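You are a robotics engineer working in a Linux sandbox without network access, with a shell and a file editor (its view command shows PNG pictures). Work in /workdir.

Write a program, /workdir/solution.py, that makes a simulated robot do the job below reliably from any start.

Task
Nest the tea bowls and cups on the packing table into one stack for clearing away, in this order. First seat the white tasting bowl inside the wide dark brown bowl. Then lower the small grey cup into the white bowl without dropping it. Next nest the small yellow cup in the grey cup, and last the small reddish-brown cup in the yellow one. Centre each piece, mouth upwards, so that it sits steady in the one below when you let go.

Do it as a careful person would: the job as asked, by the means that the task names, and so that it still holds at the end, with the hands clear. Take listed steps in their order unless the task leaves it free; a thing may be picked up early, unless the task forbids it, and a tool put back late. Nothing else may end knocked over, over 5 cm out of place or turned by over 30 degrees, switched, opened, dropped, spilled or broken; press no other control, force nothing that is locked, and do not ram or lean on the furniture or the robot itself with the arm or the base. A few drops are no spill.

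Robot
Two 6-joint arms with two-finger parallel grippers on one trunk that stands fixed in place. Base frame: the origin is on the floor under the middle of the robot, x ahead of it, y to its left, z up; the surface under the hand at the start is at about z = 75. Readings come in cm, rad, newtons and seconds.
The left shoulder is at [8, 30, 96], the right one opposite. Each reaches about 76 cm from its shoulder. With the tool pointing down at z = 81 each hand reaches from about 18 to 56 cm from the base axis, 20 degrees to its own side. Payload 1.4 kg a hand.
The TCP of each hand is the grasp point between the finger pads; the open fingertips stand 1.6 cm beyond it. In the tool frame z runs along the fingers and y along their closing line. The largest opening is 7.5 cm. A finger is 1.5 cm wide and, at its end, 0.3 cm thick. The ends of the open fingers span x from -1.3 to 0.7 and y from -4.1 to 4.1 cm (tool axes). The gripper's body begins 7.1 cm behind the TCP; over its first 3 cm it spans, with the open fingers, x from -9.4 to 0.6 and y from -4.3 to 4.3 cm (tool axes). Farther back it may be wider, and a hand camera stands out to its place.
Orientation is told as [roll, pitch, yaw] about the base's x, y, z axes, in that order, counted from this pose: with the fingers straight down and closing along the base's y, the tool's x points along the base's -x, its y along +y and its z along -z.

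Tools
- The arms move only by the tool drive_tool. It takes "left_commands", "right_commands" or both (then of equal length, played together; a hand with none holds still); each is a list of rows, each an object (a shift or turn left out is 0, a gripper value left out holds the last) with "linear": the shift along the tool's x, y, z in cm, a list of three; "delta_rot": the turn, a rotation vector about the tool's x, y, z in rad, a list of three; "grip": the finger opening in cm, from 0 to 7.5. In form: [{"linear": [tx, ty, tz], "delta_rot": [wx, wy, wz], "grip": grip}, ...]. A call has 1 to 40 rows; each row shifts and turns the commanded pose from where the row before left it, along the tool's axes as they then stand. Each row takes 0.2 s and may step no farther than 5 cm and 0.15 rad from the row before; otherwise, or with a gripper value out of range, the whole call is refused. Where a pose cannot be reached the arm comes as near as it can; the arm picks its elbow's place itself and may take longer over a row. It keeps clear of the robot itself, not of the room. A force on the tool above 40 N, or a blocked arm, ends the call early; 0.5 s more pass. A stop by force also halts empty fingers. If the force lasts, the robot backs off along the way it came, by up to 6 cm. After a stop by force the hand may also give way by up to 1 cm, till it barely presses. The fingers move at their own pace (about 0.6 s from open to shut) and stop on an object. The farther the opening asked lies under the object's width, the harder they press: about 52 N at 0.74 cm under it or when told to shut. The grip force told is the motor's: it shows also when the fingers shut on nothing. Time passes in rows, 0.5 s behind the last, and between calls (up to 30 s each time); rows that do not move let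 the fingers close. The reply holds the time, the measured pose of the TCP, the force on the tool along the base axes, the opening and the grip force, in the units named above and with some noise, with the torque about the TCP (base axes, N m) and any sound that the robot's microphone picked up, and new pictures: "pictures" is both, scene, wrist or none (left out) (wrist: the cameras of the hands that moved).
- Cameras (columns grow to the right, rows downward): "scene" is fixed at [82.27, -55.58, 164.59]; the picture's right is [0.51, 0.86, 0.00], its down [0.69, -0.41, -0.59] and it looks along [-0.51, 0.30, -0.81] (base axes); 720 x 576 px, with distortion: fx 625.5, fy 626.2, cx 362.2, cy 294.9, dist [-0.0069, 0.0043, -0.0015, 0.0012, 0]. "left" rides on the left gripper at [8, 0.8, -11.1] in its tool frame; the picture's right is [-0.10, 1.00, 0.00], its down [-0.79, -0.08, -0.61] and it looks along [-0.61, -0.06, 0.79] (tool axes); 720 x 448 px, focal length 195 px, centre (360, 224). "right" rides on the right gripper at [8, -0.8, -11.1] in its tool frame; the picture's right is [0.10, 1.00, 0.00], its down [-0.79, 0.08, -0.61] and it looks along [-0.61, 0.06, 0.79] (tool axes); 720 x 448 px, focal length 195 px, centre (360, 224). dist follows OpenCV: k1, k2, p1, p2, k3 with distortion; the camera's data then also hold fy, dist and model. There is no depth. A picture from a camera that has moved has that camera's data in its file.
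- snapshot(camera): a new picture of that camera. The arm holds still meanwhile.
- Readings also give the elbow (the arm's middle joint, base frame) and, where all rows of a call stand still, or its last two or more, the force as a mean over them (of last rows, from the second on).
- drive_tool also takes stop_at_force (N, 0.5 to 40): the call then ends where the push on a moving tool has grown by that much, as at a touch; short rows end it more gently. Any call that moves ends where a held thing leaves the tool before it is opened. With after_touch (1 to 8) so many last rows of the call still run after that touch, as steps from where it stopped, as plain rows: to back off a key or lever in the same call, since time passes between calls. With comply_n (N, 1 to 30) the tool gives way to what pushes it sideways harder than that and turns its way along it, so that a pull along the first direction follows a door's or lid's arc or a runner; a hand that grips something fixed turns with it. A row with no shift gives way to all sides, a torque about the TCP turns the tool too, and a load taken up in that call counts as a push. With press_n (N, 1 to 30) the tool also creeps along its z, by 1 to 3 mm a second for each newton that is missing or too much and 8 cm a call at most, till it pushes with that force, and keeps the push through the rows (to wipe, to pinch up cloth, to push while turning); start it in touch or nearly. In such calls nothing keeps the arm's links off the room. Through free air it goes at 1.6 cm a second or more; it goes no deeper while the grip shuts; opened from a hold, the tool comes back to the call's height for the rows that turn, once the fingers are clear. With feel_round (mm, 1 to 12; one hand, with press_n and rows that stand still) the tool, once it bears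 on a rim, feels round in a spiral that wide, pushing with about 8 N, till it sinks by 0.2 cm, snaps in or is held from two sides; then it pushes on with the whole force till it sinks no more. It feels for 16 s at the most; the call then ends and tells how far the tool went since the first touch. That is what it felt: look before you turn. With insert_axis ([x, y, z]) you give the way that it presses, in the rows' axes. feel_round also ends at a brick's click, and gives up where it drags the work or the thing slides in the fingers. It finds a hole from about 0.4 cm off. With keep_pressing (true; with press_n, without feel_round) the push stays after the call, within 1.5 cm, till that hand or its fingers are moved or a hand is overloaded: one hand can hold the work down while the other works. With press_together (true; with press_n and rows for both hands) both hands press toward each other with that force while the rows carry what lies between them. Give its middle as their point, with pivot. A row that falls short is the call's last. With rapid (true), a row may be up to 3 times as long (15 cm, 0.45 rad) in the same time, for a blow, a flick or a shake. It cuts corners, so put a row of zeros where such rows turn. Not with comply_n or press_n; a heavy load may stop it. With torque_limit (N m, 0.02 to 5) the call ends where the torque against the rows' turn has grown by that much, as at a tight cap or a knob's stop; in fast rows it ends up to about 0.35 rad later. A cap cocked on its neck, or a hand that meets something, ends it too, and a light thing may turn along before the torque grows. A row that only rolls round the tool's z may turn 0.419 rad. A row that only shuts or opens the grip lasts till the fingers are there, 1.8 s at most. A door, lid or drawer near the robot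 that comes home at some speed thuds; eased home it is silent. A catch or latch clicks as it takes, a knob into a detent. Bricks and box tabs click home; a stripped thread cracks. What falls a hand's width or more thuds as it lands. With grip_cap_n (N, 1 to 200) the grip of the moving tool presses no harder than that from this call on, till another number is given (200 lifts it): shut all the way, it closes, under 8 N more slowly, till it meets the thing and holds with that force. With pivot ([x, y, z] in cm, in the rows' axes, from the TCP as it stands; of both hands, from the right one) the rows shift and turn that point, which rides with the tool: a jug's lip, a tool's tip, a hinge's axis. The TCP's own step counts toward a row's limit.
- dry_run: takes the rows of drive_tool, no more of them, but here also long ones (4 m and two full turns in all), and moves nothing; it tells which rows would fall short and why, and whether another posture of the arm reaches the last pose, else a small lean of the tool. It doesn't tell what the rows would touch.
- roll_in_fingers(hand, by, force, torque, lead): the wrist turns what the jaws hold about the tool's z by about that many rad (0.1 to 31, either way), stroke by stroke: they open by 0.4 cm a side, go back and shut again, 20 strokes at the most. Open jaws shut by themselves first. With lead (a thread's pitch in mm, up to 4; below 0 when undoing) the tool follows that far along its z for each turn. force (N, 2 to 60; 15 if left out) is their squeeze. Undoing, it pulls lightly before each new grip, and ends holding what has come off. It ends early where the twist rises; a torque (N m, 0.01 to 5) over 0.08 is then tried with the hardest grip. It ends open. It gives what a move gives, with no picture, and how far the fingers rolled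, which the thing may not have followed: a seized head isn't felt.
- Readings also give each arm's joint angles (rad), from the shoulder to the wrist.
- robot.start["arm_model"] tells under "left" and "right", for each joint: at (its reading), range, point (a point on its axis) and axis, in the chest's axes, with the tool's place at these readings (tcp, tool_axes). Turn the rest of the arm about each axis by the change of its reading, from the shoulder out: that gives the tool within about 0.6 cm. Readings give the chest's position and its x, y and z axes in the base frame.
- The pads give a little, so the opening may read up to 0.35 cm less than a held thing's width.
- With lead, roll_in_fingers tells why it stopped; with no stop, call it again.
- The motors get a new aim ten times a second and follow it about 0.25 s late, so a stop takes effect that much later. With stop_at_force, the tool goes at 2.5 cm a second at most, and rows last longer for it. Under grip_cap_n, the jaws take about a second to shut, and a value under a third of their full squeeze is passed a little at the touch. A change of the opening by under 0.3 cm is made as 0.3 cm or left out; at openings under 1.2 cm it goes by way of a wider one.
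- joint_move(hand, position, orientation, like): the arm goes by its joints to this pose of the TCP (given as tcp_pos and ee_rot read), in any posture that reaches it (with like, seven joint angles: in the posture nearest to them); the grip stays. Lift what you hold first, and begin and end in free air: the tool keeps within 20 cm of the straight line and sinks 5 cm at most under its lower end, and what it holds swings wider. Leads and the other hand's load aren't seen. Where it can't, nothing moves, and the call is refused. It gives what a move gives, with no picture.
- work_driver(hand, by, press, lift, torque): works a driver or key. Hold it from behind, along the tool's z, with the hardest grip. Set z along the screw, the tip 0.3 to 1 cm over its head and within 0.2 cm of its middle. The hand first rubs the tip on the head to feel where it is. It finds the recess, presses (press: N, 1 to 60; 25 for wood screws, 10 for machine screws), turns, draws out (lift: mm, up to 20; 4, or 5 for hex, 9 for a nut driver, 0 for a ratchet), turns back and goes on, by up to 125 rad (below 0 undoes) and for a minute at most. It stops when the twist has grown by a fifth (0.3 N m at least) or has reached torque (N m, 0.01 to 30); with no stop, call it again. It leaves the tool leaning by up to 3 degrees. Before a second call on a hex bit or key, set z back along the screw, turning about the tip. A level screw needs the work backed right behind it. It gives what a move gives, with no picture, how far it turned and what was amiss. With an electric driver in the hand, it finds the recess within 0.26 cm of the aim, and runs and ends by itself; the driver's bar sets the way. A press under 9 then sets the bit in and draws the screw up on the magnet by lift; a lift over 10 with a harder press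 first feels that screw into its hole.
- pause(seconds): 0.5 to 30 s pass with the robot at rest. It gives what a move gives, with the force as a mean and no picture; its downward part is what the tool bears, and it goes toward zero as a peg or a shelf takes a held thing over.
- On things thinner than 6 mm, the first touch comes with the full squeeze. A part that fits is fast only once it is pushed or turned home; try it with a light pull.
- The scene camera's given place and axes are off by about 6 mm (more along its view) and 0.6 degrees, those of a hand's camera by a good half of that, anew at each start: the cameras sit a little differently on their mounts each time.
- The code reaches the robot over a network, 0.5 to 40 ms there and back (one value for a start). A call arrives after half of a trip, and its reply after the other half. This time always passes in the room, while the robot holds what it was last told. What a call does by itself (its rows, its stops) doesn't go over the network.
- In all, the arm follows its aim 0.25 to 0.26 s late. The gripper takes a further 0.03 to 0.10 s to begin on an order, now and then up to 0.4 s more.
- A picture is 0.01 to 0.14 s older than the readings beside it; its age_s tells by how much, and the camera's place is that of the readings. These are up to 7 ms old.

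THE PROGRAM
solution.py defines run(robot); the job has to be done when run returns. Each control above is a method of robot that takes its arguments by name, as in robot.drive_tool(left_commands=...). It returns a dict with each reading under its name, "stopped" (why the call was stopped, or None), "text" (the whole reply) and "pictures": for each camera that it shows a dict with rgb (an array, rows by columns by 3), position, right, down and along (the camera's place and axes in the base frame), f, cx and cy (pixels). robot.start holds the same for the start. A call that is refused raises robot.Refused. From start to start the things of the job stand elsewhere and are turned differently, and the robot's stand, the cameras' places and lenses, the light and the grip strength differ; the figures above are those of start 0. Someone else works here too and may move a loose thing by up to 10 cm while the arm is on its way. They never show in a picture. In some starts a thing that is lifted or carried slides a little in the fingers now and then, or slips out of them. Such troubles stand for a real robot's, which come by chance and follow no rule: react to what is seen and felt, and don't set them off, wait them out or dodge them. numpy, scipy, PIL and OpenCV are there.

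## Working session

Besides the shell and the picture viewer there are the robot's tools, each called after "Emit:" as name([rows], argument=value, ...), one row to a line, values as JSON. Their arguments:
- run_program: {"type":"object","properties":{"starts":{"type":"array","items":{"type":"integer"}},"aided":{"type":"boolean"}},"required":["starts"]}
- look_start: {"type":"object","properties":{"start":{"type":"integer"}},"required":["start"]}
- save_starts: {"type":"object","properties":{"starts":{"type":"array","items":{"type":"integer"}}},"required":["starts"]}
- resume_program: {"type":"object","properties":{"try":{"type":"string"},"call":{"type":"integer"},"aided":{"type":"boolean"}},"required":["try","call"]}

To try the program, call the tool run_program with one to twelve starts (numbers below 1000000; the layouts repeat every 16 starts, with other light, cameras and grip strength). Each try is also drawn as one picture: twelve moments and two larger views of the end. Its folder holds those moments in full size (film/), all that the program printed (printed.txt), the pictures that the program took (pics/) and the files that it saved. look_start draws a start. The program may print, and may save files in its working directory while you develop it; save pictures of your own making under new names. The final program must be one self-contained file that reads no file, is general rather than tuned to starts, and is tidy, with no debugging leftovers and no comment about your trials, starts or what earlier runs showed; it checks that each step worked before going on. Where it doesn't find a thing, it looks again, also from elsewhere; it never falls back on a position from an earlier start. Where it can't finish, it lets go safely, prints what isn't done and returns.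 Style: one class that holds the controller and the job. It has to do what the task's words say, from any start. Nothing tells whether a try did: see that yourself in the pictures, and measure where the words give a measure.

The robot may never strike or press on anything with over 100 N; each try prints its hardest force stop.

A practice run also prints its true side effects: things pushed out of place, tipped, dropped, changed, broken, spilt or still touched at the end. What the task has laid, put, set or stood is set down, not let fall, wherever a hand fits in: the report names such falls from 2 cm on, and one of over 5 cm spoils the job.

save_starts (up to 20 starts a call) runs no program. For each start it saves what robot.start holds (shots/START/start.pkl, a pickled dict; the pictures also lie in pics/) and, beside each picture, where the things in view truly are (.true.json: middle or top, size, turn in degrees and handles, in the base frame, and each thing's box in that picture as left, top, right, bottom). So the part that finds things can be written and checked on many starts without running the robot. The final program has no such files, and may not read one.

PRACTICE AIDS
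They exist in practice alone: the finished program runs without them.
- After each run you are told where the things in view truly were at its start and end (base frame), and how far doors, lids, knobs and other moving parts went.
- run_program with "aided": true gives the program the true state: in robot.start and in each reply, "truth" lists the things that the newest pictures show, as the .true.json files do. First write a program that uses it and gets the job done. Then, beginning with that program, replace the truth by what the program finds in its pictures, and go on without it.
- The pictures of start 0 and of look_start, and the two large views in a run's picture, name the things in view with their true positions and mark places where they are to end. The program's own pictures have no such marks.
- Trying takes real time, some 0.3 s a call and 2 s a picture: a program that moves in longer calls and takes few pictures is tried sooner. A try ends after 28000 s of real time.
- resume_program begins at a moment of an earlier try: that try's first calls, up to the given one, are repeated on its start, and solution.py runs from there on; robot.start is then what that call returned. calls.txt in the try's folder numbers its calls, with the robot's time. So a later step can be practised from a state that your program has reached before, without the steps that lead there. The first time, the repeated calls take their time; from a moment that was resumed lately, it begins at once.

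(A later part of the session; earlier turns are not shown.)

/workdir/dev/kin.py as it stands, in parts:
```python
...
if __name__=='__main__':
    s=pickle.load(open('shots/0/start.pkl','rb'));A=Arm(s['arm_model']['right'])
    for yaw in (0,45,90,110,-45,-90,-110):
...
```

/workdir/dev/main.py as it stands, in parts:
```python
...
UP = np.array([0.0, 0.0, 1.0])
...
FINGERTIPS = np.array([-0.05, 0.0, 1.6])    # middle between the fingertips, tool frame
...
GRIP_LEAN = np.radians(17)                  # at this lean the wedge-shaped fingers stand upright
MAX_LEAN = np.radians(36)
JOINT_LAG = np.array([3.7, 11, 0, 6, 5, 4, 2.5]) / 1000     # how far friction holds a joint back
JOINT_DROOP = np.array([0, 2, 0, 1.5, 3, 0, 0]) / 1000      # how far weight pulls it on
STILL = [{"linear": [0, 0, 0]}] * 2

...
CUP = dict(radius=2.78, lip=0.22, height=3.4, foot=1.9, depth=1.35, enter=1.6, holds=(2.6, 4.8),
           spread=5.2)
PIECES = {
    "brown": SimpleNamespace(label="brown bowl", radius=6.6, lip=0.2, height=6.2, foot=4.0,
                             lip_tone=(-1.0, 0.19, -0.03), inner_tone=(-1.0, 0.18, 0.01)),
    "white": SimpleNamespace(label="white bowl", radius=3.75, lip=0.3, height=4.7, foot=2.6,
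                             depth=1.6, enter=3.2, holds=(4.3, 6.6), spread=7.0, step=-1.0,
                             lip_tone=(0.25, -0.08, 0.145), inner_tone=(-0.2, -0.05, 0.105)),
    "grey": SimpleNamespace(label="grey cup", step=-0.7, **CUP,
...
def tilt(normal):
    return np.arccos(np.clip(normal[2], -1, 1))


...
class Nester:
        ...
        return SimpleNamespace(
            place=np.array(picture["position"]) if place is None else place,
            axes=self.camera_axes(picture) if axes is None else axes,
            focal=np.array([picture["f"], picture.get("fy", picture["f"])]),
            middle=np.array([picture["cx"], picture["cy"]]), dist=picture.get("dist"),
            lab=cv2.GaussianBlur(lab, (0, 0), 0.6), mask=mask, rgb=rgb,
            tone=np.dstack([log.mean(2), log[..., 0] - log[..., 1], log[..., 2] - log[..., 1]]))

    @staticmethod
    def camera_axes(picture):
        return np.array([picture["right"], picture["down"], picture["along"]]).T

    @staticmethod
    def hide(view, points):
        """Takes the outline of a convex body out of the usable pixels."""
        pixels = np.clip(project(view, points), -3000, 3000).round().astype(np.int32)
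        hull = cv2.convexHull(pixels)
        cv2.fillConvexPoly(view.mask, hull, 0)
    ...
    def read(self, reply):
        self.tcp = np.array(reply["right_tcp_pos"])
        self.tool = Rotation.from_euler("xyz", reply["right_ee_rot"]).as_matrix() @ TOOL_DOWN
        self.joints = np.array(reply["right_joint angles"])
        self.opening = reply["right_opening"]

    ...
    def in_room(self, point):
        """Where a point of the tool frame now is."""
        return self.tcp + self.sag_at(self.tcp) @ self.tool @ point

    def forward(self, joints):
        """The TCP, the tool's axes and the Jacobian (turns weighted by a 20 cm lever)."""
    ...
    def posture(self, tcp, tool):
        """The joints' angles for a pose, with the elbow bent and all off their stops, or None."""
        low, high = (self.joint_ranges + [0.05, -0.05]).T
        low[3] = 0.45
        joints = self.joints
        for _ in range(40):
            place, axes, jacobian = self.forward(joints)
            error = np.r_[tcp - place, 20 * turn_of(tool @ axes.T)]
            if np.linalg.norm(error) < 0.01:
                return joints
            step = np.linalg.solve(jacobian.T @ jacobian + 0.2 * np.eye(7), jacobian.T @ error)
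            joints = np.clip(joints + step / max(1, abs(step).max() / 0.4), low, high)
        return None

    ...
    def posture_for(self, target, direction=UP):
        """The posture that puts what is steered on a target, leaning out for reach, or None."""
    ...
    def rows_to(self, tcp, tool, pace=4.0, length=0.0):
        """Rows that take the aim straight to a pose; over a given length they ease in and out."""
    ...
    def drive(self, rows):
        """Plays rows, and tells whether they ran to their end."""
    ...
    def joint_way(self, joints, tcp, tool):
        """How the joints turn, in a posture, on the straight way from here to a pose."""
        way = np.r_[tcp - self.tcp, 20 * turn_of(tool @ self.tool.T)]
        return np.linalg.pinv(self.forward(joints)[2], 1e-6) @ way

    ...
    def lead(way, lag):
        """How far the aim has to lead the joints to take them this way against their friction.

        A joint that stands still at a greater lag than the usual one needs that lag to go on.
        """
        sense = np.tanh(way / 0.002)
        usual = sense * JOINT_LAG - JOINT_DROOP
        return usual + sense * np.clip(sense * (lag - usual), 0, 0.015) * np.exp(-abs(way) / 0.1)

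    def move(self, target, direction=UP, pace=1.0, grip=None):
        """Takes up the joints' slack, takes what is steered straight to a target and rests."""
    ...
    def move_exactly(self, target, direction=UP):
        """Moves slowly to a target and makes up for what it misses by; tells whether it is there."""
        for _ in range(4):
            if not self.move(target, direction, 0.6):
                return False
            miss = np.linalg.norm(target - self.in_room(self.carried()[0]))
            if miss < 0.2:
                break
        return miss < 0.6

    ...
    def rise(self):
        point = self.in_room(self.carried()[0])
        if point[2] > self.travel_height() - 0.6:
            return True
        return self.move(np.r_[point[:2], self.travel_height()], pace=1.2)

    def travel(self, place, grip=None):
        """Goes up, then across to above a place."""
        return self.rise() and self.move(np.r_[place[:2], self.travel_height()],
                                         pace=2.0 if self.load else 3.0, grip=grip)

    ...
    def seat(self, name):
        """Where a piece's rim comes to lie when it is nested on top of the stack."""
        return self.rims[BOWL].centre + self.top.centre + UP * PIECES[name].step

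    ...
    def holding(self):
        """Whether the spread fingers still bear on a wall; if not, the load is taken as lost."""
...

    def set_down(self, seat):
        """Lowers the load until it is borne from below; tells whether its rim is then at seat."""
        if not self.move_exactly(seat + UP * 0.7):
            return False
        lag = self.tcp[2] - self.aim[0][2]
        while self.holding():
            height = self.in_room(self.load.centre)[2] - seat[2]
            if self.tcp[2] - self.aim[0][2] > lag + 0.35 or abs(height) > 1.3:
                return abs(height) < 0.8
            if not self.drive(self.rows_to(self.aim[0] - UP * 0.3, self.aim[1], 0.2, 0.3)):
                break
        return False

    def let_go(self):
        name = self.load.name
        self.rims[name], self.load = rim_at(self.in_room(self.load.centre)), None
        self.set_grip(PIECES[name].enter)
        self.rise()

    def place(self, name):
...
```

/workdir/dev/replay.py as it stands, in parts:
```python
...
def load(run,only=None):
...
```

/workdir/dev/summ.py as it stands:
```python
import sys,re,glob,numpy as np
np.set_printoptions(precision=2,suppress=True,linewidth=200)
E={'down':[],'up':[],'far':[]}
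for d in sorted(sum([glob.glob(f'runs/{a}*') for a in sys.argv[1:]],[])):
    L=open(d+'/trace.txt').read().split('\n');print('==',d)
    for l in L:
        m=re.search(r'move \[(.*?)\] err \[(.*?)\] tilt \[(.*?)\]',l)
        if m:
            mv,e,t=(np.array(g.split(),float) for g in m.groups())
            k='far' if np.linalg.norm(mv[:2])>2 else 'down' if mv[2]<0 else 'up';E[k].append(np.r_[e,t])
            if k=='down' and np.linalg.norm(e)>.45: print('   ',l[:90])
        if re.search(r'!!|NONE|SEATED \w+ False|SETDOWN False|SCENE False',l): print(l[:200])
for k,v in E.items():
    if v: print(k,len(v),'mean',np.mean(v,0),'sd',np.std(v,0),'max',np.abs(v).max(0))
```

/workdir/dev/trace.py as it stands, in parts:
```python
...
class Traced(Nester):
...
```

```bash
cd /workdir; python3 - <<'EOF'
s=open('dev/main.py').read()
s=s.replace("low[3] = 0.45","low[3] = LEAST_BEND").replace("JOINT_LAG = ","LEAST_BEND = 0.7                            # a straighter elbow follows its aim badly\nJOINT_LAG = ",1)
open('dev/main.py','w').write(s)
EOF
cat > dev/exp_move.py <<'EOF'

import pickle
def run(robot):
    global LEAST_BEND,MAX_LEAN
    MAX_LEAN=np.radians(48)
    s=Nester(robot);rng=np.random.default_rng(0);out=[]
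    s.move(np.array([40,-45,92.]),pace=3,grip=1.6)
    for b in (.56,.62,.7,.8):
        LEAST_BEND=b
        site=np.array([62,-53,80.]);s.travel(site)
        for rep in range(12):
            t=site+rng.uniform(-.7,.7,3);s.move(t+[0,0,7],pace=2);s.move(t+np.r_[rng.normal(0,.2,2),2.7],pace=1.5)
            for it in range(2):
                q0=s.joints;g=s.posture_for(t);w=s.joint_way(g,*s.forward(g)[:2]);ok=s.move(t,pace=.6)
                out.append(dict(site=(b,),it=it,err=s.in_room(FINGERTIPS)-t,way=w,miss=s.joint_way(g,*s.forward(g)[:2]),lag=s.joint_way(s.joints,*s.aim),q=s.joints,ok=ok,dq=s.joints-q0,lean=np.degrees(tilt(-s.tool[:,2]))))
        s.rise()
    pickle.dump(out,open('exp.pkl','wb'))
EOF
cat dev/main.py dev/exp_move.py > solution.py; python3 -c "import solution"
cat > dev/exp_show.py <<'EOF'
import sys,pickle,glob,numpy as np
np.set_printoptions(precision=2,suppress=True,linewidth=220)
O=sum([pickle.load(open(f,'rb')) for f in glob.glob(f'runs/{sys.argv[1]}*/exp.pkl')],[])
for site in dict.fromkeys(o['site'] for o in O):
    S=[o for o in O if o['site']==site]
    print(np.array(site),'elbow',np.percentile([o['q'][3] for o in S],[0,50,100]),'lean',np.median([o['lean'] for o in S]).round(),'lag',np.median([o['lag'] for o in S if o['it']==0],0)*1000,'way',np.median([o['way'] for o in S if o['it']==0],0)*1000)
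    for it in sorted({o['it'] for o in S}):
        E=np.array([o['err'] for o in S if o['it']==it]);print('  ',it,'mean',E.mean(0),'rms',np.sqrt((E**2).mean(0)),'max',abs(E).max(0))
EOF
```

```text
(no output)
```

Emit:
run_program(starts=[0], aided=true)

```text
start 0: the program ran to its end; ended at 545 s after 201 calls; force stops 0; side effects: none; picture: runs/017_start0/film.png
truly, at the start (base frame, cm): tasting bowl middle [38.2, -11.9, 77.3], turned 15.0 degrees; slop bowl middle [42.4, -41.3, 78.1], turned -4.0 degrees; tea cup middle [58.8, -20.6, 76.7], turned 90.0 degrees; tea cup middle [45.8, -53.9, 76.7], turned -80.0 degrees; tea cup middle [55.1, -41.9, 76.7], turned -103.0 degrees; display turntable plug middle [37.0, 49.0, 85.0], turned 90.0 degrees; display turntable cord middle [40.6, 44.7, 76.6]; rubber stamp middle [42.0, -65.0, 78.9], turned 90.0 degrees; turntable plate middle [53.5, 37.0, 79.0], turned to -0.0 degrees (shut 0.0, open 360.0); tea cloth middle [41.9, 11.3, 75.1], its own corners [[48.0, -0.9, 75.1], [51.4, 20.6, 75.1], [36.4, 23.2, 75.1], [33.0, 1.8, 75.2]], 100% lying open; display turntable middle [54.8, 37.0, 76.7], turned 90.0 degrees; old order slip middle [56.0, -57.5, 75.0], its own corners [[59.6, -64.6, 75.0], [61.4, -51.7, 75.0], [52.4, -50.4, 75.0], [50.6, -63.3, 75.0]], 100% lying open; tea jar middle [56.7, -31.3, 78.3], turned 90.0 degrees; ink pad lid middle [40.1, -77.0, 75.3], turned to 180.0 degrees (shut 0.0, open 180.0); cork stopper middle [64.1, -33.3, 81.6], turned 90.0 degrees; ink pad middle [47.6, -77.0, 75.7], turned 90.0 degrees
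truly, at the end (base frame, cm): tasting bowl middle [38.2, -11.9, 77.3], turned 15.0 degrees; slop bowl middle [42.4, -41.3, 78.1], turned -4.0 degrees; tea cup middle [58.8, -20.6, 76.7], turned 90.0 degrees; tea cup middle [45.8, -53.9, 76.7], turned -80.0 degrees; tea cup middle [55.1, -41.9, 76.7], turned -103.0 degrees; old order slip middle [56.0, -57.5, 75.0], its own corners [[59.6, -64.6, 75.0], [61.4, -51.7, 75.0], [52.4, -50.4, 75.0], [50.6, -63.3, 75.0]], 100% lying open; tea scale middle [75.0, -62.0, 75.9], turned 90.0 degrees; cork stopper middle [64.1, -33.3, 81.6], turned 90.0 degrees; tea caddy middle [64.1, -33.3, 78.2], turned 90.0 degrees; dial middle [82.0, -45.0, 79.8], turned to 0.0 degrees (shut 0.0, open 355.0); tea jar middle [56.7, -31.3, 78.3], turned 90.0 degrees; tea timer middle [82.0, -45.0, 76.7], turned 90.0 degrees; order pad middle [57.8, -74.0, 75.5], turned 92.0 degrees; rubber stamp middle [42.0, -65.0, 78.9], turned 90.0 degrees; display turntable plug middle [37.0, 49.0, 85.0], turned 90.0 degrees; clay teapot lid middle [66.9, -26.3, 80.7], turned 90.0 degrees
truly, parts that move: turntable plate turns from 0 (shut) to 360 (open) degrees: -0 at the start, -0 to -0 on the way, -0 at the end; ink pad lid turns from 0 (shut) to 180 (open) degrees: 180 at the start, 180 to 180 on the way, 180 at the end; dial turns from 0 (shut) to 355 (open) degrees: 0 at the start, 0 to 0 on the way, 0 at the end
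```

```bash
cd /workdir; python3 dev/exp_show.py 017
```

```text
[0.56] elbow [0.55 0.59 0.65] lean 29.0 lag [-0.12  8.99  0.    2.27  0.04  2.88 -3.25] way [ -0.56  55.76  -0.   -13.28 -17.59   0.59  -2.35]
   0 mean [ 0.14 -0.11  0.17] rms [0.23 0.15 0.44] max [0.41 0.28 0.77]
   1 mean [ 0.02  0.03 -0.15] rms [0.15 0.09 0.41] max [0.26 0.18 0.76]
[0.62] elbow [0.61 0.66 0.72] lean 30.0 lag [  1.21  17.91   0.   -10.93   5.82   1.87  -2.3 ] way [ -0.07  69.18   0.   -21.14 -13.58   0.58  -1.33]
   0 mean [ 0.23 -0.21  0.36] rms [0.32 0.24 0.46] max [0.57 0.37 0.65]
   1 mean [-0.04  0.01 -0.17] rms [0.23 0.12 0.41] max [0.38 0.23 0.98]
[0.7] elbow [0.69 0.73 0.79] lean 31.0 lag [ 3.71 13.1   0.   -3.51  8.49  1.   -0.48] way [  3.62  61.14  -0.    -5.47 -15.62   0.37  -0.65]
   0 mean [ 0.15 -0.2   0.1 ] rms [0.21 0.24 0.24] max [0.46 0.47 0.64]
   1 mean [ 0.04 -0.11  0.01] rms [0.1  0.14 0.17] max [0.19 0.27 0.36]
[0.8] elbow [0.79 0.83 0.87] lean 32.0 lag [  2.86  18.31  -0.   -13.25   7.09   0.75   0.3 ] way [  0.26  69.29  -0.   -22.8   -7.48  -0.28   0.22]
   0 mean [ 0.13 -0.18  0.15] rms [0.22 0.21 0.34] max [0.44 0.33 0.57]
   1 mean [-0.03 -0.04 -0.17] rms [0.16 0.12 0.3 ] max [0.35 0.25 0.58]
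```

```bash
cd /workdir; python3 - <<'EOF'
s=open('dev/main.py').read()
s=s.replace("            if miss < 0.2:\n","            if miss < 0.35:\n").replace("MAX_LEAN = np.radians(36)","MAX_LEAN = np.radians(50)")
open('dev/main.py','w').write(s)
import sys,pickle;sys.path.insert(0,'dev')
from main import *
class R: pass
r=R();r.start=pickle.load(open('shots/0/start.pkl','rb'));n=Nester(r)
for z in (77,86):
    o=[]
    for d in (48,52,55,57,59,61,63,65,67):
        q=n.posture_for(np.array([8+d,-30,z]));o.append((d,None if q is None else int(np.degrees(tilt(-n.forward(q)[1][:,2])))))
    print(z,o)
EOF
cat > dev/lean.py <<'EOF'

GRIP_LEAN=np.radians(40)
_pick=Traced.pick
def _p(s,name):
    global GRIP_LEAN
    GRIP_LEAN=np.radians(dict(white=40,grey=36,yellow=44,red=38)[name]); return _pick(s,name)
Traced.pick=_p
EOF
cat dev/main.py dev/trace.py dev/lean.py > solution.py; python3 -c "import solution"
```

```text
77 [(48, 17), (52, 17), (55, 21), (57, 25), (59, 30), (61, 35), (63, 39), (65, 44), (67, None)]
86 [(48, 17), (52, 19), (55, 25), (57, 29), (59, 34), (61, 38), (63, 42), (65, 47), (67, None)]
```

Emit:
run_program(starts=[3], aided=true)

```text
start 3: the program ran to its end; ended at 208 s after 104 calls; force stops 0; side effects: none; picture: runs/018_start3/film.png
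truly, at the start (base frame, cm): tasting bowl middle [39.0, -15.0, 77.3], turned 90.0 degrees; slop bowl middle [39.0, -39.3, 78.1], turned 172.0 degrees; tea cup middle [58.8, -20.6, 76.7], turned 90.0 degrees; tea cup middle [39.3, -55.1, 76.7], turned -149.0 degrees; tea cup middle [54.5, -42.5, 76.7], turned 85.0 degrees; display turntable plug middle [37.0, 49.0, 85.0], turned 90.0 degrees; display turntable cord middle [40.6, 44.7, 76.6]; turntable plate middle [53.5, 37.0, 79.0], turned to -0.0 degrees (shut 0.0, open 360.0); tea cloth middle [41.9, 11.3, 75.1], its own corners [[48.0, -0.9, 75.1], [51.4, 20.6, 75.1], [36.4, 23.2, 75.1], [33.0, 1.8, 75.2]], 100% lying open; display turntable middle [54.8, 37.0, 76.7], turned 90.0 degrees; rubber stamp middle [42.0, -65.0, 78.9], turned 90.0 degrees; tea jar middle [56.7, -31.3, 78.3], turned 90.0 degrees; old order slip middle [56.0, -57.5, 75.0], its own corners [[59.6, -64.6, 75.0], [61.4, -51.7, 75.0], [52.4, -50.4, 75.0], [50.6, -63.3, 75.0]], 100% lying open; teapot lid middle [52.5, -17.0, 81.0], turned 122.0 degrees; cork stopper middle [64.1, -33.3, 81.6], turned 90.0 degrees; teapot middle [51.9, -17.7, 77.8], turned 52.0 degrees
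truly, at the end (base frame, cm): tasting bowl middle [42.0, -30.2, 77.9], turned 54.0 degrees; slop bowl middle [42.7, -30.1, 78.1], turned 173.0 degrees; tea cup middle [42.0, -30.0, 77.8], turned 56.0 degrees; tea cup middle [42.1, -30.0, 79.7], turned -124.0 degrees; tea cup middle [42.0, -30.1, 81.7], turned 112.0 degrees; display turntable plug middle [37.0, 49.0, 85.0], turned 90.0 degrees; teapot lid middle [52.4, -17.0, 81.0], turned 121.0 degrees; display turntable cord middle [40.6, 44.7, 76.6]; tea jar middle [56.7, -31.3, 78.3], turned 90.0 degrees; teapot middle [51.9, -17.7, 77.8], turned 51.0 degrees; turntable plate middle [53.5, 37.0, 79.0], turned to -0.0 degrees (shut 0.0, open 360.0); tea cloth middle [41.9, 11.3, 75.1], its own corners [[48.0, -0.9, 75.1], [51.4, 20.6, 75.1], [36.4, 23.2, 75.1], [33.0, 1.8, 75.2]], 100% lying open; cork stopper middle [64.1, -33.3, 81.6], turned 90.0 degrees; display turntable middle [54.8, 37.0, 76.7], turned 90.0 degrees; tea caddy middle [64.1, -33.3, 78.2], turned 90.0 degrees; clay teapot lid middle [66.9, -26.3, 80.7], turned 90.0 degrees
truly, parts that move: turntable plate turns from 0 (shut) to 360 (open) degrees: -0 at the start, -0 to -0 on the way, -0 at the end; ink pad lid turns from 0 (shut) to 180 (open) degrees: 180 at the start, 180 to 180 on the way, 180 at the end; dial turns from 0 (shut) to 355 (open) degrees: 0 at the start, 0 to 0 on the way, 0 at the end
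The white bowl is 0.5 cm off centre, -0.2 cm above its seat and tilted by 1 degrees.
The grey cup is 0.2 cm off centre, -0.0 cm above its seat and tilted by 1 degrees.
The yellow cup is 0.4 cm off centre, -0.0 cm above its seat and tilted by 3 degrees.
The reddish-brown cup is 0.1 cm off centre, -0.0 cm above its seat and tilted by 3 degrees.
The stack is complete.
```

```bash
cd /workdir; python3 dev/summ.py 018 | cut -c1-200 | head -30; grep "grip\|load\|SETDOWN" runs/018*/trace.txt | cut -c1-110 | head -40
```

```text
== runs/018_start3
   load white [-0.59 -0.05  0.96] d [-0.27  0.01  0.42] 1.7 !!SLIDE 
   #2 NONE brown [ 39.21 -38.71  81.  ] (5.0, 0.5, 0.012) [(0.15, 0.13, 0.58), (0.15, 0.1, 0.64), (0.13, 0.08, 0.59), (0.13, 0.05, 0.52)]
          move [ 0.2  -0.3  -1.33] err [-0.43 -0.21 -0.58] tilt [1.5 0.1]
          move [ 0.46  0.12 -1.91] err [-0.39  0.04 -0.48] tilt [1.3 0.2]
          move [ 0.35  0.15 -2.94] err [-0.41 -0.06 -0.49] tilt [ 1.4 -0.1]
SETDOWN False [ 0.18 -0.01  0.83] F [-0.9 -0.2 -1.5]
          move [ 0.24 -0.05 -1.82] err [-0.44 -0.15 -0.55] tilt [1.2 0.2]
          move [ 0.46  0.02 -1.98] err [-0.42  0.05 -0.52] tilt [1.5 0.1]
          move [ 0.38  0.   -2.9 ] err [-0.5  -0.02 -0.55] tilt [ 1.4 -0.1]
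   load yellow [-0.61  0.01  1.06] d [-0.35  0.33  0.43] 6.8 !!SLIDE 
   load red [-0.68  0.    0.83] d [-0.33  0.42  0.3 ] 6.7 !!SLIDE 
down 21 mean [-0.11 -0.06 -0.23  0.55  0.03] sd [0.22 0.07 0.22 0.59 0.09] max [0.5  0.21 0.58 1.5  0.2 ]
up 21 mean [-0.04 -0.05 -0.17  0.3   0.09] sd [0.19 0.11 0.26 0.51 0.24] max [0.43 0.29 0.65 1.2  0.7 ]
far 11 mean [-0.05 -0.05 -0.16  0.26 -0.01] sd [0.25 0.07 0.34 0.68 0.18] max [0.6  0.15 0.72 1.7  0.3 ]
  t=25.1 grip 7.0 -> 5.21 pt=[ 39.4  -14.23  78.85]
   load white [-0.59 -0.05  0.96] d [-0.27  0.01  0.42] 1.7 !!SLIDE 
   load white [-0.57 -0.01  0.97] d [0.02 0.04 0.01] 0.2  
   load white [-0.56 -0.06  0.96] d [ 0.01 -0.05 -0.  ] 0.0  
   load white [-0.56 -0.05  0.96] d [-0.    0.01  0.  ] 0.7  
SETDOWN False [ 0.18 -0.01  0.83] F [-0.9 -0.2 -1.5]
   load white [-0.52 -0.04  1.02] d [0.04 0.01 0.06] 0.6  
   load white [-0.51 -0.05  1.02] d [ 0.01 -0.02  0.  ] 0.1  
   load white [-0.52 -0.03  1.04] d [-0.02  0.02  0.02] 0.6  
SETDOWN True [ 0.17 -0.04  0.64] F [ 1.1 -0.3 -1.9]
  t=74.6 grip 3.2 -> 3.17 pt=[ 43.28 -29.97  80.56]
  t=95.1 grip 5.2 -> 3.41 pt=[ 59.37 -20.34  77.5 ]
   load grey [-0.65  0.02  0.78] d [-0.22  0.16  0.22] 5.7  
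   load grey [-0.62  0.03  0.69] d [ 0.03  0.01 -0.09] 1.1  
   load grey [-0.59  0.01  0.7 ] d [ 0.02 -0.01  0.01] 0.2  
SETDOWN True [ 0.46  0.04 -0.11] F [-1.2  0.3  5.9]
  t=120.1 grip 1.6 -> 1.63 pt=[ 42.65 -29.89  78.12]
  t=143.1 grip 5.2 -> 3.41 pt=[ 39.66 -55.84  78.07]
   load yellow [-0.61  0.01  1.06] d [-0.35  0.33  0.43] 6.8 !!SLIDE 
   load yellow [-0.59  0.03  0.94] d [ 0.01  0.03 -0.12] 2.2  
SETDOWN True [ 0.55 -0.05 -0.16] F [1.  0.7 2.9]
  t=162.9 grip 1.6 -> 1.63 pt=[ 43.25 -29.99  80.54]
  t=182.9 grip 5.2 -> 3.36 pt=[ 55.12 -42.69  77.58]
   load red [-0.68  0.    0.83] d [-0.33  0.42  0.3 ] 6.7 !!SLIDE 
   load red [-0.62 -0.01  0.77] d [ 0.06 -0.01 -0.06] 0.6  
SETDOWN True [ 0.42 -0.1  -0.24] F [-0.5  0.3  4.2]
  t=200.6 grip 1.6 -> 1.61 pt=[ 42.4  -30.    81.81]
```

```bash
cd /workdir; cat > dev/lagsim2.py <<'EOF'
import sys,pickle,numpy as np
np.set_printoptions(precision=2,suppress=True,linewidth=220)
D=pickle.load(open('tmp/lag.pkl','rb'))
F=np.array([3.7,11,0,6,5,4,2.5])/1000;B=-np.array([0,2,0,1.5,3,0,0])/1000
for l in (None,'white','grey','yellow','red'):
    R=np.array([m['aim']-m['q1']-F*np.tanh((m['q1']-m['q0'])/.002) for M in D.values() for m in M if m['load']==l and m['q1'][3]>.7]);print(l,len(R),np.median(R,0)*1000)
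LD={None:0,'white':1,'grey':.45,'yellow':.45,'red':.45};V=-np.array([0,6,0,6,4,0,0])/1000
def sim(gain,clip,decay,ff):
    E=[]
    for k,M in D.items():
        b=np.zeros(7)
        for m in M:
            dq=m['q1']-m['q0'];lag=m['aim']-m['q1']
            if m['q1'][3]<.7: continue
            pred=F*np.tanh(dq/.002)+b+(B if not ff else V*LD[m['load']]+np.array([0,0,0,0,-.0015,0,0]))
            d=m['t1']-m['t0'];e=m['J']@(pred-lag)
            if d[2]<-1 and np.linalg.norm(d[:2])<1.5: E.append(np.r_[e[:3],m['load']=='white'])
            b=np.clip(b*decay+gain*(abs(dq)>.004)*np.clip(lag-pred,-.01,.01),-clip,clip)
    E=np.array(E);w=E[:,3]>0;rms=lambda x:np.sqrt((x**2).mean(0))
    return len(E),rms(E[~w,:3]),abs(E[~w,:3]).max(0),'white',rms(E[w,:3]),abs(E[w,:3]).max(0)
for a in [(0,1,1,0),(0,1,1,1),(.3,.008,1,0),(.5,.008,1,0),(.7,.008,1,0),(.3,.008,1,1),(.5,.008,.5,1)]: print(a,*sim(*a))
EOF
python3 dev/lagsim2.py
```

```text
None 264 [ 0.47  0.28  0.   -0.91 -1.18 -0.95 -0.75]
white 69 [ 0.58 -6.46  0.   -4.09 -5.76 -0.09  0.62]
grey 59 [-0.79 -2.91 -0.   -1.81 -3.41 -1.3  -1.44]
yellow 56 [-0.34 -4.03 -0.   -0.44 -4.21 -1.38 -1.97]
red 50 [-0.97 -2.13 -0.    0.36 -6.25 -1.18 -0.81]
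(0, 1, 1, 0) 225 [0.12 0.1  0.22] [0.57 0.32 1.61] white [0.23 0.1  0.22] [0.38 0.26 0.48]
(0, 1, 1, 1) 225 [0.09 0.1  0.18] [0.47 0.3  1.47] white [0.08 0.1  0.09] [0.2  0.27 0.22]
(0.3, 0.008, 1, 0) 225 [0.11 0.1  0.22] [0.56 0.36 1.51] white [0.12 0.1  0.13] [0.3  0.23 0.36]
(0.5, 0.008, 1, 0) 225 [0.11 0.1  0.21] [0.55 0.36 1.52] white [0.09 0.1  0.11] [0.24 0.26 0.33]
(0.7, 0.008, 1, 0) 225 [0.11 0.11 0.21] [0.54 0.35 1.53] white [0.09 0.11 0.11] [0.25 0.26 0.31]
(0.3, 0.008, 1, 1) 225 [0.09 0.1  0.18] [0.47 0.33 1.38] white [0.1 0.1 0.1] [0.18 0.25 0.2 ]
(0.5, 0.008, 0.5, 1) 225 [0.1  0.1  0.19] [0.5  0.32 1.49] white [0.08 0.11 0.09] [0.19 0.25 0.23]
```

```bash
cd /workdir; python3 - <<'EOF'
s=open('dev/main.py').read()
def rep(a,b):
    global s
    assert s.count(a)==1,(s.count(a),a)
    s=s.replace(a,b)
rep('''JOINT_DROOP = np.array([0, 2, 0, 1.5, 3, 0, 0]) / 1000      # how far weight pulls it on
''','''JOINT_DROOP = np.array([0, 6.5, 0, 3.5, 5.5, 0, 0]) / 1000  # how far a load of weight 1 pulls it
''')
rep('''           spread=5.2)''','''           spread=5.2, weight=0.5)''')
rep('''spread=7.0, step=-1.0,
                             lip_tone=(0.25, -0.08, 0.145), inner_tone=(-0.2, -0.05, 0.105)),''','''spread=7.0, weight=1.0,
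                             step=-1.0, lip_tone=(0.25, -0.08, 0.145),
                             inner_tone=(-0.2, -0.05, 0.105)),''')
rep('''    @staticmethod
    def lead(way, lag):''','''    def lead(self, way, lag):''')
rep('''        usual = sense * JOINT_LAG - JOINT_DROOP
''','''        usual = sense * JOINT_LAG - JOINT_DROOP * (PIECES[self.load.name].weight if self.load else 0)
''')
a=s.index('    def set_down(');b=s.index('    def let_go(')
s=s[:a]+'''    def set_down(self, seat):
        """Lowers the load until it sinks no more; tells whether its rim is then at seat.

        Well above the seat a halt may be only the joints' slack, so there it has to last longer.
        """
        if not self.move_exactly(seat + UP * 0.7):
            return False
        heights = []
        while self.holding():
            height = self.in_room(self.load.centre)[2] - seat[2]
            steps = 2 if height < 0.3 else 5
            if height < -1 or (len(heights) >= steps and heights[-steps] - height < 0.2):
                return abs(height) < 0.8
            heights.append(height)
            if not self.drive(self.rows_to(self.aim[0] - UP * 0.25, self.aim[1], 0.15, 0.25)):
                break
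        return False

'''+s[b:]
open('dev/main.py','w').write(s)
EOF
awk 'length>100{print FILENAME": "FNR": "length}' dev/main.py
cat dev/main.py dev/trace.py > solution.py; python3 -c "import solution"
cat > dev/final.py <<'EOF'
import sys,re,glob,numpy as np
for d in sorted(sum([glob.glob(f'runs/{a}*') for a in sys.argv[1:]],[])):
    L=[l for l in open(d+'/trace.txt') if l.startswith('SETDOWN')]
    print(d,*[re.sub(r'\s+',' ',l[8:].split(' F ')[0]) for l in L])
EOF
```

```text
dev/main.py: 496: 101
dev/main.py: 514: 101
```

Emit:
run_program(starts=[24,40,30,19])

```text
start 24: the program ran to its end; ended at 195 s after 93 calls; force stops 0; side effects: none; picture: runs/019_start24/film.png
truly, at the start (base frame, cm): tasting bowl middle [43.4, -6.6, 77.3], turned 170.0 degrees; slop bowl middle [47.7, -37.1, 78.1], turned -87.0 degrees; tea cup middle [63.8, -20.6, 76.7], turned 90.0 degrees; tea cup middle [43.8, -50.5, 76.7], turned -140.0 degrees; tea cup middle [61.3, -44.9, 76.7], turned -176.0 degrees; display turntable plug middle [42.0, 49.0, 85.0], turned 90.0 degrees; display turntable cord middle [45.6, 44.8, 76.6]; tea cloth middle [46.9, 11.4, 75.1], its own corners [[53.0, -0.8, 75.1], [56.4, 20.6, 75.1], [41.4, 23.2, 75.1], [38.0, 1.8, 75.2]], 100% lying open; turntable plate middle [58.5, 37.0, 79.0], turned to -0.0 degrees (shut 0.0, open 360.0); display turntable middle [59.8, 37.0, 76.7], turned 90.0 degrees; teapot lid middle [57.5, -17.0, 81.0], turned 122.0 degrees; teapot middle [56.9, -17.7, 77.8], turned 52.0 degrees; tea jar middle [61.7, -31.3, 78.3], turned 90.0 degrees
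truly, at the end (base frame, cm): tasting bowl middle [47.7, -37.0, 77.9], turned 129.0 degrees; slop bowl middle [47.7, -37.1, 78.1], turned -87.0 degrees; tea cup middle [47.9, -37.1, 77.8], turned 78.0 degrees; tea cup middle [47.9, -37.1, 79.8], turned -116.0 degrees; tea cup middle [47.9, -37.0, 81.9], turned -166.0 degrees; display turntable plug middle [42.0, 49.0, 85.0], turned 90.0 degrees; display turntable cord middle [45.6, 44.8, 76.6]; teapot lid middle [57.4, -17.0, 81.0], turned 121.0 degrees; tea jar middle [61.7, -31.3, 78.3], turned 90.0 degrees; teapot middle [56.8, -17.7, 77.8], turned 51.0 degrees; tea cloth middle [46.9, 11.4, 75.1], its own corners [[53.0, -0.8, 75.1], [56.4, 20.6, 75.1], [41.4, 23.2, 75.1], [38.0, 1.8, 75.2]], 100% lying open; turntable plate middle [58.5, 37.0, 79.0], turned to -0.0 degrees (shut 0.0, open 360.0); display turntable middle [59.8, 37.0, 76.7], turned 90.0 degrees; cork stopper middle [69.1, -33.3, 81.6], turned 90.0 degrees; tea caddy middle [69.1, -33.3, 78.2], turned 90.0 degrees; rubber stamp middle [47.0, -65.0, 78.9], turned 90.0 degrees
truly, parts that move: turntable plate turns from 0 (shut) to 360 (open) degrees: -0 at the start, -0 to -0 on the way, -0 at the end; ink pad lid turns from 0 (shut) to 180 (open) degrees: 180 at the start, 180 to 180 on the way, 180 at the end; dial turns from 0 (shut) to 355 (open) degrees: 0 at the start, 0 to 0 on the way, 0 at the end
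The white bowl is 0.1 cm off centre, +0.0 cm above its seat and tilted by 0 degrees.
The grey cup is 0.2 cm off centre, -0.1 cm above its seat and tilted by 1 degrees.
The yellow cup is 0.0 cm off centre, +0.1 cm above its seat and tilted by 2 degrees.
The reddish-brown cup is 0.1 cm off centre, +0.1 cm above its seat and tilted by 2 degrees.
The stack is complete.

start 40: the program ran to its end; ended at 208 s after 102 calls; force stops 0; side effects: none; picture: runs/019_start40/film.png
truly, at the start (base frame, cm): tasting bowl middle [43.4, -6.6, 77.3], turned 170.0 degrees; slop bowl middle [47.7, -37.1, 78.1], turned -87.0 degrees; tea cup middle [63.8, -20.6, 76.7], turned 90.0 degrees; tea cup middle [43.8, -50.5, 76.7], turned -140.0 degrees; tea cup middle [61.3, -44.9, 76.7], turned -176.0 degrees; display turntable plug middle [42.0, 49.0, 85.0], turned 90.0 degrees; display turntable cord middle [45.6, 44.8, 76.6]; tea cloth middle [46.9, 11.4, 75.1], its own corners [[53.0, -0.8, 75.1], [56.4, 20.6, 75.1], [41.4, 23.2, 75.1], [38.0, 1.8, 75.2]], 100% lying open; turntable plate middle [58.5, 37.0, 79.0], turned to -0.0 degrees (shut 0.0, open 360.0); display turntable middle [59.8, 37.0, 76.7], turned 90.0 degrees; teapot lid middle [57.5, -17.0, 81.0], turned 122.0 degrees; teapot middle [56.9, -17.7, 77.8], turned 52.0 degrees; tea jar middle [61.7, -31.3, 78.3], turned 90.0 degrees; rubber stamp middle [47.0, -65.0, 78.9], turned 90.0 degrees; cork stopper middle [69.1, -33.3, 81.6], turned 90.0 degrees
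truly, at the end (base frame, cm): tasting bowl middle [47.6, -37.2, 77.9], turned 128.0 degrees; slop bowl middle [47.7, -37.1, 78.1], turned -87.0 degrees; tea cup middle [47.8, -37.1, 77.8], turned 73.0 degrees; tea cup middle [47.8, -37.1, 79.8], turned -121.0 degrees; tea cup middle [47.7, -37.1, 81.9], turned -170.0 degrees; display turntable plug middle [42.0, 49.0, 85.0], turned 90.0 degrees; display turntable cord middle [45.6, 44.8, 76.6]; teapot lid middle [57.5, -17.0, 81.0], turned 121.0 degrees; teapot middle [56.9, -17.7, 77.8], turned 51.0 degrees; tea jar middle [61.7, -31.3, 78.3], turned 90.0 degrees; tea cloth middle [46.9, 11.4, 75.1], its own corners [[53.0, -0.8, 75.1], [56.4, 20.6, 75.1], [41.4, 23.2, 75.1], [38.0, 1.8, 75.2]], 100% lying open; turntable plate middle [58.5, 37.0, 79.0], turned to -0.0 degrees (shut 0.0, open 360.0); display turntable middle [59.8, 37.0, 76.7], turned 90.0 degrees; cork stopper middle [69.1, -33.3, 81.6], turned 90.0 degrees; tea caddy middle [69.1, -33.3, 78.2], turned 90.0 degrees; rubber stamp middle [47.0, -65.0, 78.9], turned 90.0 degrees
truly, parts that move: turntable plate turns from 0 (shut) to 360 (open) degrees: -0 at the start, -0 to -0 on the way, -0 at the end; ink pad lid turns from 0 (shut) to 180 (open) degrees: 180 at the start, 180 to 180 on the way, 180 at the end; dial turns from 0 (shut) to 355 (open) degrees: 0 at the start, 0 to 0 on the way, 0 at the end
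The white bowl is 0.1 cm off centre, -0.1 cm above its seat and tilted by 1 degrees.
The grey cup is 0.3 cm off centre, -0.1 cm above its seat and tilted by 1 degrees.
The yellow cup is 0.0 cm off centre, +0.1 cm above its seat and tilted by 2 degrees.
The reddish-brown cup is 0.2 cm off centre, +0.1 cm above its seat and tilted by 1 degrees.
The stack is complete.

start 30: the program ran to its end; ended at 208 s after 104 calls; force stops 0; side effects: none; picture: runs/019_start30/film.png
truly, at the start (base frame, cm): tasting bowl middle [38.6, -24.3, 77.3], turned -96.0 degrees; slop bowl middle [44.2, -41.3, 78.1], turned -3.0 degrees; tea cup middle [58.8, -20.6, 76.7], turned 90.0 degrees; tea cup middle [38.3, -54.3, 76.7], turned -83.0 degrees; tea cup middle [56.6, -43.7, 76.7], turned 12.0 degrees; display turntable plug middle [37.0, 49.0, 85.0], turned 90.0 degrees; display turntable cord middle [40.6, 44.7, 76.6]; turntable plate middle [53.5, 37.0, 79.0], turned to -0.0 degrees (shut 0.0, open 360.0); tea cloth middle [41.9, 11.3, 75.1], its own corners [[48.0, -0.9, 75.1], [51.4, 20.6, 75.1], [36.4, 23.2, 75.1], [33.0, 1.8, 75.2]], 100% lying open; display turntable middle [54.8, 37.0, 76.7], turned 90.0 degrees; tea jar middle [56.7, -31.3, 78.3], turned 90.0 degrees; teapot lid middle [52.5, -17.0, 81.0], turned 122.0 degrees; teapot middle [51.9, -17.7, 77.8], turned 52.0 degrees; rubber stamp middle [42.0, -65.0, 78.9], turned 90.0 degrees; cork stopper middle [64.1, -33.3, 81.6], turned 90.0 degrees; worn gift box lid middle [60.7, 5.2, 82.0], turned 92.0 degrees
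truly, at the end (base frame, cm): tasting bowl middle [44.4, -41.3, 77.9], turned -123.0 degrees; slop bowl middle [44.2, -41.3, 78.1], turned -3.0 degrees; tea cup middle [44.4, -41.3, 77.8], turned 62.0 degrees; tea cup middle [44.5, -41.3, 79.8], turned -61.0 degrees; tea cup middle [44.4, -41.2, 81.8], turned 9.0 degrees; display turntable plug middle [37.0, 49.0, 85.0], turned 90.0 degrees; teapot lid middle [52.5, -17.0, 81.0], turned 122.0 degrees; tea jar middle [56.7, -31.3, 78.3], turned 90.0 degrees; teapot middle [51.9, -17.7, 77.8], turned 52.0 degrees; turntable plate middle [53.5, 37.0, 79.0], turned to -0.0 degrees (shut 0.0, open 360.0); tea cloth middle [41.9, 11.3, 75.1], its own corners [[48.0, -0.9, 75.1], [51.4, 20.6, 75.1], [36.4, 23.2, 75.1], [33.0, 1.8, 75.2]], 100% lying open; cork stopper middle [64.1, -33.3, 81.6], turned 90.0 degrees; display turntable middle [54.8, 37.0, 76.7], turned 90.0 degrees; tea caddy middle [64.1, -33.3, 78.2], turned 90.0 degrees; clay teapot lid middle [66.9, -26.3, 80.7], turned 90.0 degrees; teapot lid middle [60.2, -11.0, 81.2], turned 162.0 degrees
truly, parts that move: turntable plate turns from 0 (shut) to 360 (open) degrees: -0 at the start, -0 to -0 on the way, -0 at the end; ink pad lid turns from 0 (shut) to 180 (open) degrees: 180 at the start, 180 to 180 on the way, 180 at the end; dial turns from 0 (shut) to 355 (open) degrees: 0 at the start, 0 to 0 on the way, 0 at the end
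The white bowl is 0.1 cm off centre, -0.2 cm above its seat and tilted by 1 degrees.
The grey cup is 0.1 cm off centre, +0.0 cm above its seat and tilted by 0 degrees.
The yellow cup is 0.2 cm off centre, +0.1 cm above its seat and tilted by 3 degrees.
The reddish-brown cup is 0.1 cm off centre, +0.1 cm above its seat and tilted by 1 degrees.
The stack is complete.

start 19: the program ran to its end; ended at 208 s after 101 calls; force stops 0; side effects: none; picture: runs/019_start19/film.png
truly, at the start (base frame, cm): tasting bowl middle [39.0, -15.0, 77.3], turned 90.0 degrees; slop bowl middle [39.0, -39.3, 78.1], turned 172.0 degrees; tea cup middle [58.8, -20.6, 76.7], turned 90.0 degrees; tea cup middle [39.3, -55.1, 76.7], turned -149.0 degrees; tea cup middle [54.5, -42.5, 76.7], turned 85.0 degrees; display turntable plug middle [37.0, 49.0, 85.0], turned 90.0 degrees; display turntable cord middle [40.6, 44.8, 76.6]; turntable plate middle [53.5, 37.0, 79.0], turned to -0.0 degrees (shut 0.0, open 360.0); tea cloth middle [41.9, 11.4, 75.1], its own corners [[48.0, -0.8, 75.1], [51.4, 20.6, 75.1], [36.4, 23.2, 75.1], [33.0, 1.8, 75.2]], 100% lying open; display turntable middle [54.8, 37.0, 76.7], turned 90.0 degrees; teapot lid middle [52.5, -17.0, 81.0], turned 122.0 degrees; tea jar middle [56.7, -31.3, 78.3], turned 90.0 degrees; teapot middle [51.9, -17.7, 77.8], turned 52.0 degrees; rubber stamp middle [42.0, -65.0, 78.9], turned 90.0 degrees; cork stopper middle [64.1, -33.3, 81.6], turned 90.0 degrees; worn gift box lid middle [60.7, 5.3, 82.0], turned 92.0 degrees
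truly, at the end (base frame, cm): tasting bowl middle [39.4, -39.5, 77.9], turned 49.0 degrees; slop bowl middle [39.0, -39.3, 78.1], turned 172.0 degrees; tea cup middle [39.4, -39.5, 77.8], turned 62.0 degrees; tea cup middle [39.4, -39.5, 79.8], turned -123.0 degrees; tea cup middle [39.4, -39.6, 81.7], turned 83.0 degrees; display turntable plug middle [37.0, 49.0, 85.0], turned 90.0 degrees; teapot lid middle [52.5, -17.0, 81.0], turned 122.0 degrees; display turntable cord middle [40.6, 44.8, 76.6]; tea jar middle [56.7, -31.3, 78.3], turned 90.0 degrees; teapot middle [51.9, -17.7, 77.8], turned 51.0 degrees; turntable plate middle [53.5, 37.0, 79.0], turned to -0.0 degrees (shut 0.0, open 360.0); tea cloth middle [41.9, 11.4, 75.1], its own corners [[48.0, -0.8, 75.1], [51.4, 20.6, 75.1], [36.4, 23.2, 75.1], [33.0, 1.8, 75.2]], 100% lying open; cork stopper middle [64.1, -33.3, 81.6], turned 90.0 degrees; display turntable middle [54.8, 37.0, 76.7], turned 90.0 degrees; tea caddy middle [64.1, -33.3, 78.2], turned 90.0 degrees; clay teapot lid middle [66.9, -26.2, 80.7], turned 90.0 degrees
truly, parts that move: turntable plate turns from 0 (shut) to 360 (open) degrees: -0 at the start, -0 to -0 on the way, -0 at the end; ink pad lid turns from 0 (shut) to 180 (open) degrees: 180 at the start, 180 to 180 on the way, 180 at the end; dial turns from 0 (shut) to 355 (open) degrees: 0 at the start, 0 to 0 on the way, 0 at the end
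The white bowl is 0.3 cm off centre, +0.1 cm above its seat and tilted by 0 degrees.
The grey cup is 0.2 cm off centre, -0.2 cm above its seat and tilted by 1 degrees.
The yellow cup is 0.1 cm off centre, +0.1 cm above its seat and tilted by 3 degrees.
The reddish-brown cup is 0.3 cm off centre, +0.2 cm above its seat and tilted by 2 degrees.
The stack is complete.
```

```bash
cd /workdir; python3 dev/summ.py 019 | cut -c1-160; python3 dev/final.py 019
```

```text
== runs/019_start19
   #16 NONE yellow [ 39.21 -56.    78.31] (1.0, 0.2, 0.012) [(0.09, 0.03, 0.82), (0.1, 0.02, 0.84), (0.11, 0.05, 0.84), (0.12, 0.04, 0.84)]
== runs/019_start24
== runs/019_start30
          move [-0.81  0.98 -0.06] err [-0.32  0.08 -0.35] tilt [ 0.6 -0.2]
== runs/019_start40
          move [ 0.34  1.55 -0.07] err [-0.36  0.28 -0.32] tilt [-7.4  2. ]
down 79 mean [-0.05 -0.01 -0.03 -0.83  0.05] sd [0.13 0.09 0.13 2.39 0.55] max [ 0.36  0.28  0.36 10.5   2.  ]
up 62 mean [-0.06  0.01 -0.21 -0.16 -0.01] sd [0.15 0.09 0.33 1.09 0.29] max [0.42 0.24 1.52 4.3  1.4 ]
far 41 mean [-0.08  0.   -0.05 -0.92  0.11] sd [0.1  0.08 0.13 2.9  0.73] max [ 0.27  0.24  0.43 10.9   2.9 ]
runs/019_start19 True [ 0.15 -0.08 0.03] True [ 0.17 -0.12 -0.14] True [ 0.35 -0.09 0.08] True [ 0.03 -0.04 -0.14]
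runs/019_start24 True [-0.17 -0.11 -0.06] True [ 0.41 -0.12 -0.06] True [-0.11 0.04 0.12] True [ 0.06 -0.02 -0.1 ]
runs/019_start30 True [-0.04 0.11 -0.15] True [ 0.15 -0.09 0.15] True [ 0.2 -0.04 0.3 ] True [-0.01 0.07 0.08]
runs/019_start40 True [-0.03 -0.08 -0.19] True [ 0.44 0.06 -0.03] True [-0.02 -0.01 0.07] True [ 0.17 -0.07 -0.13]
```

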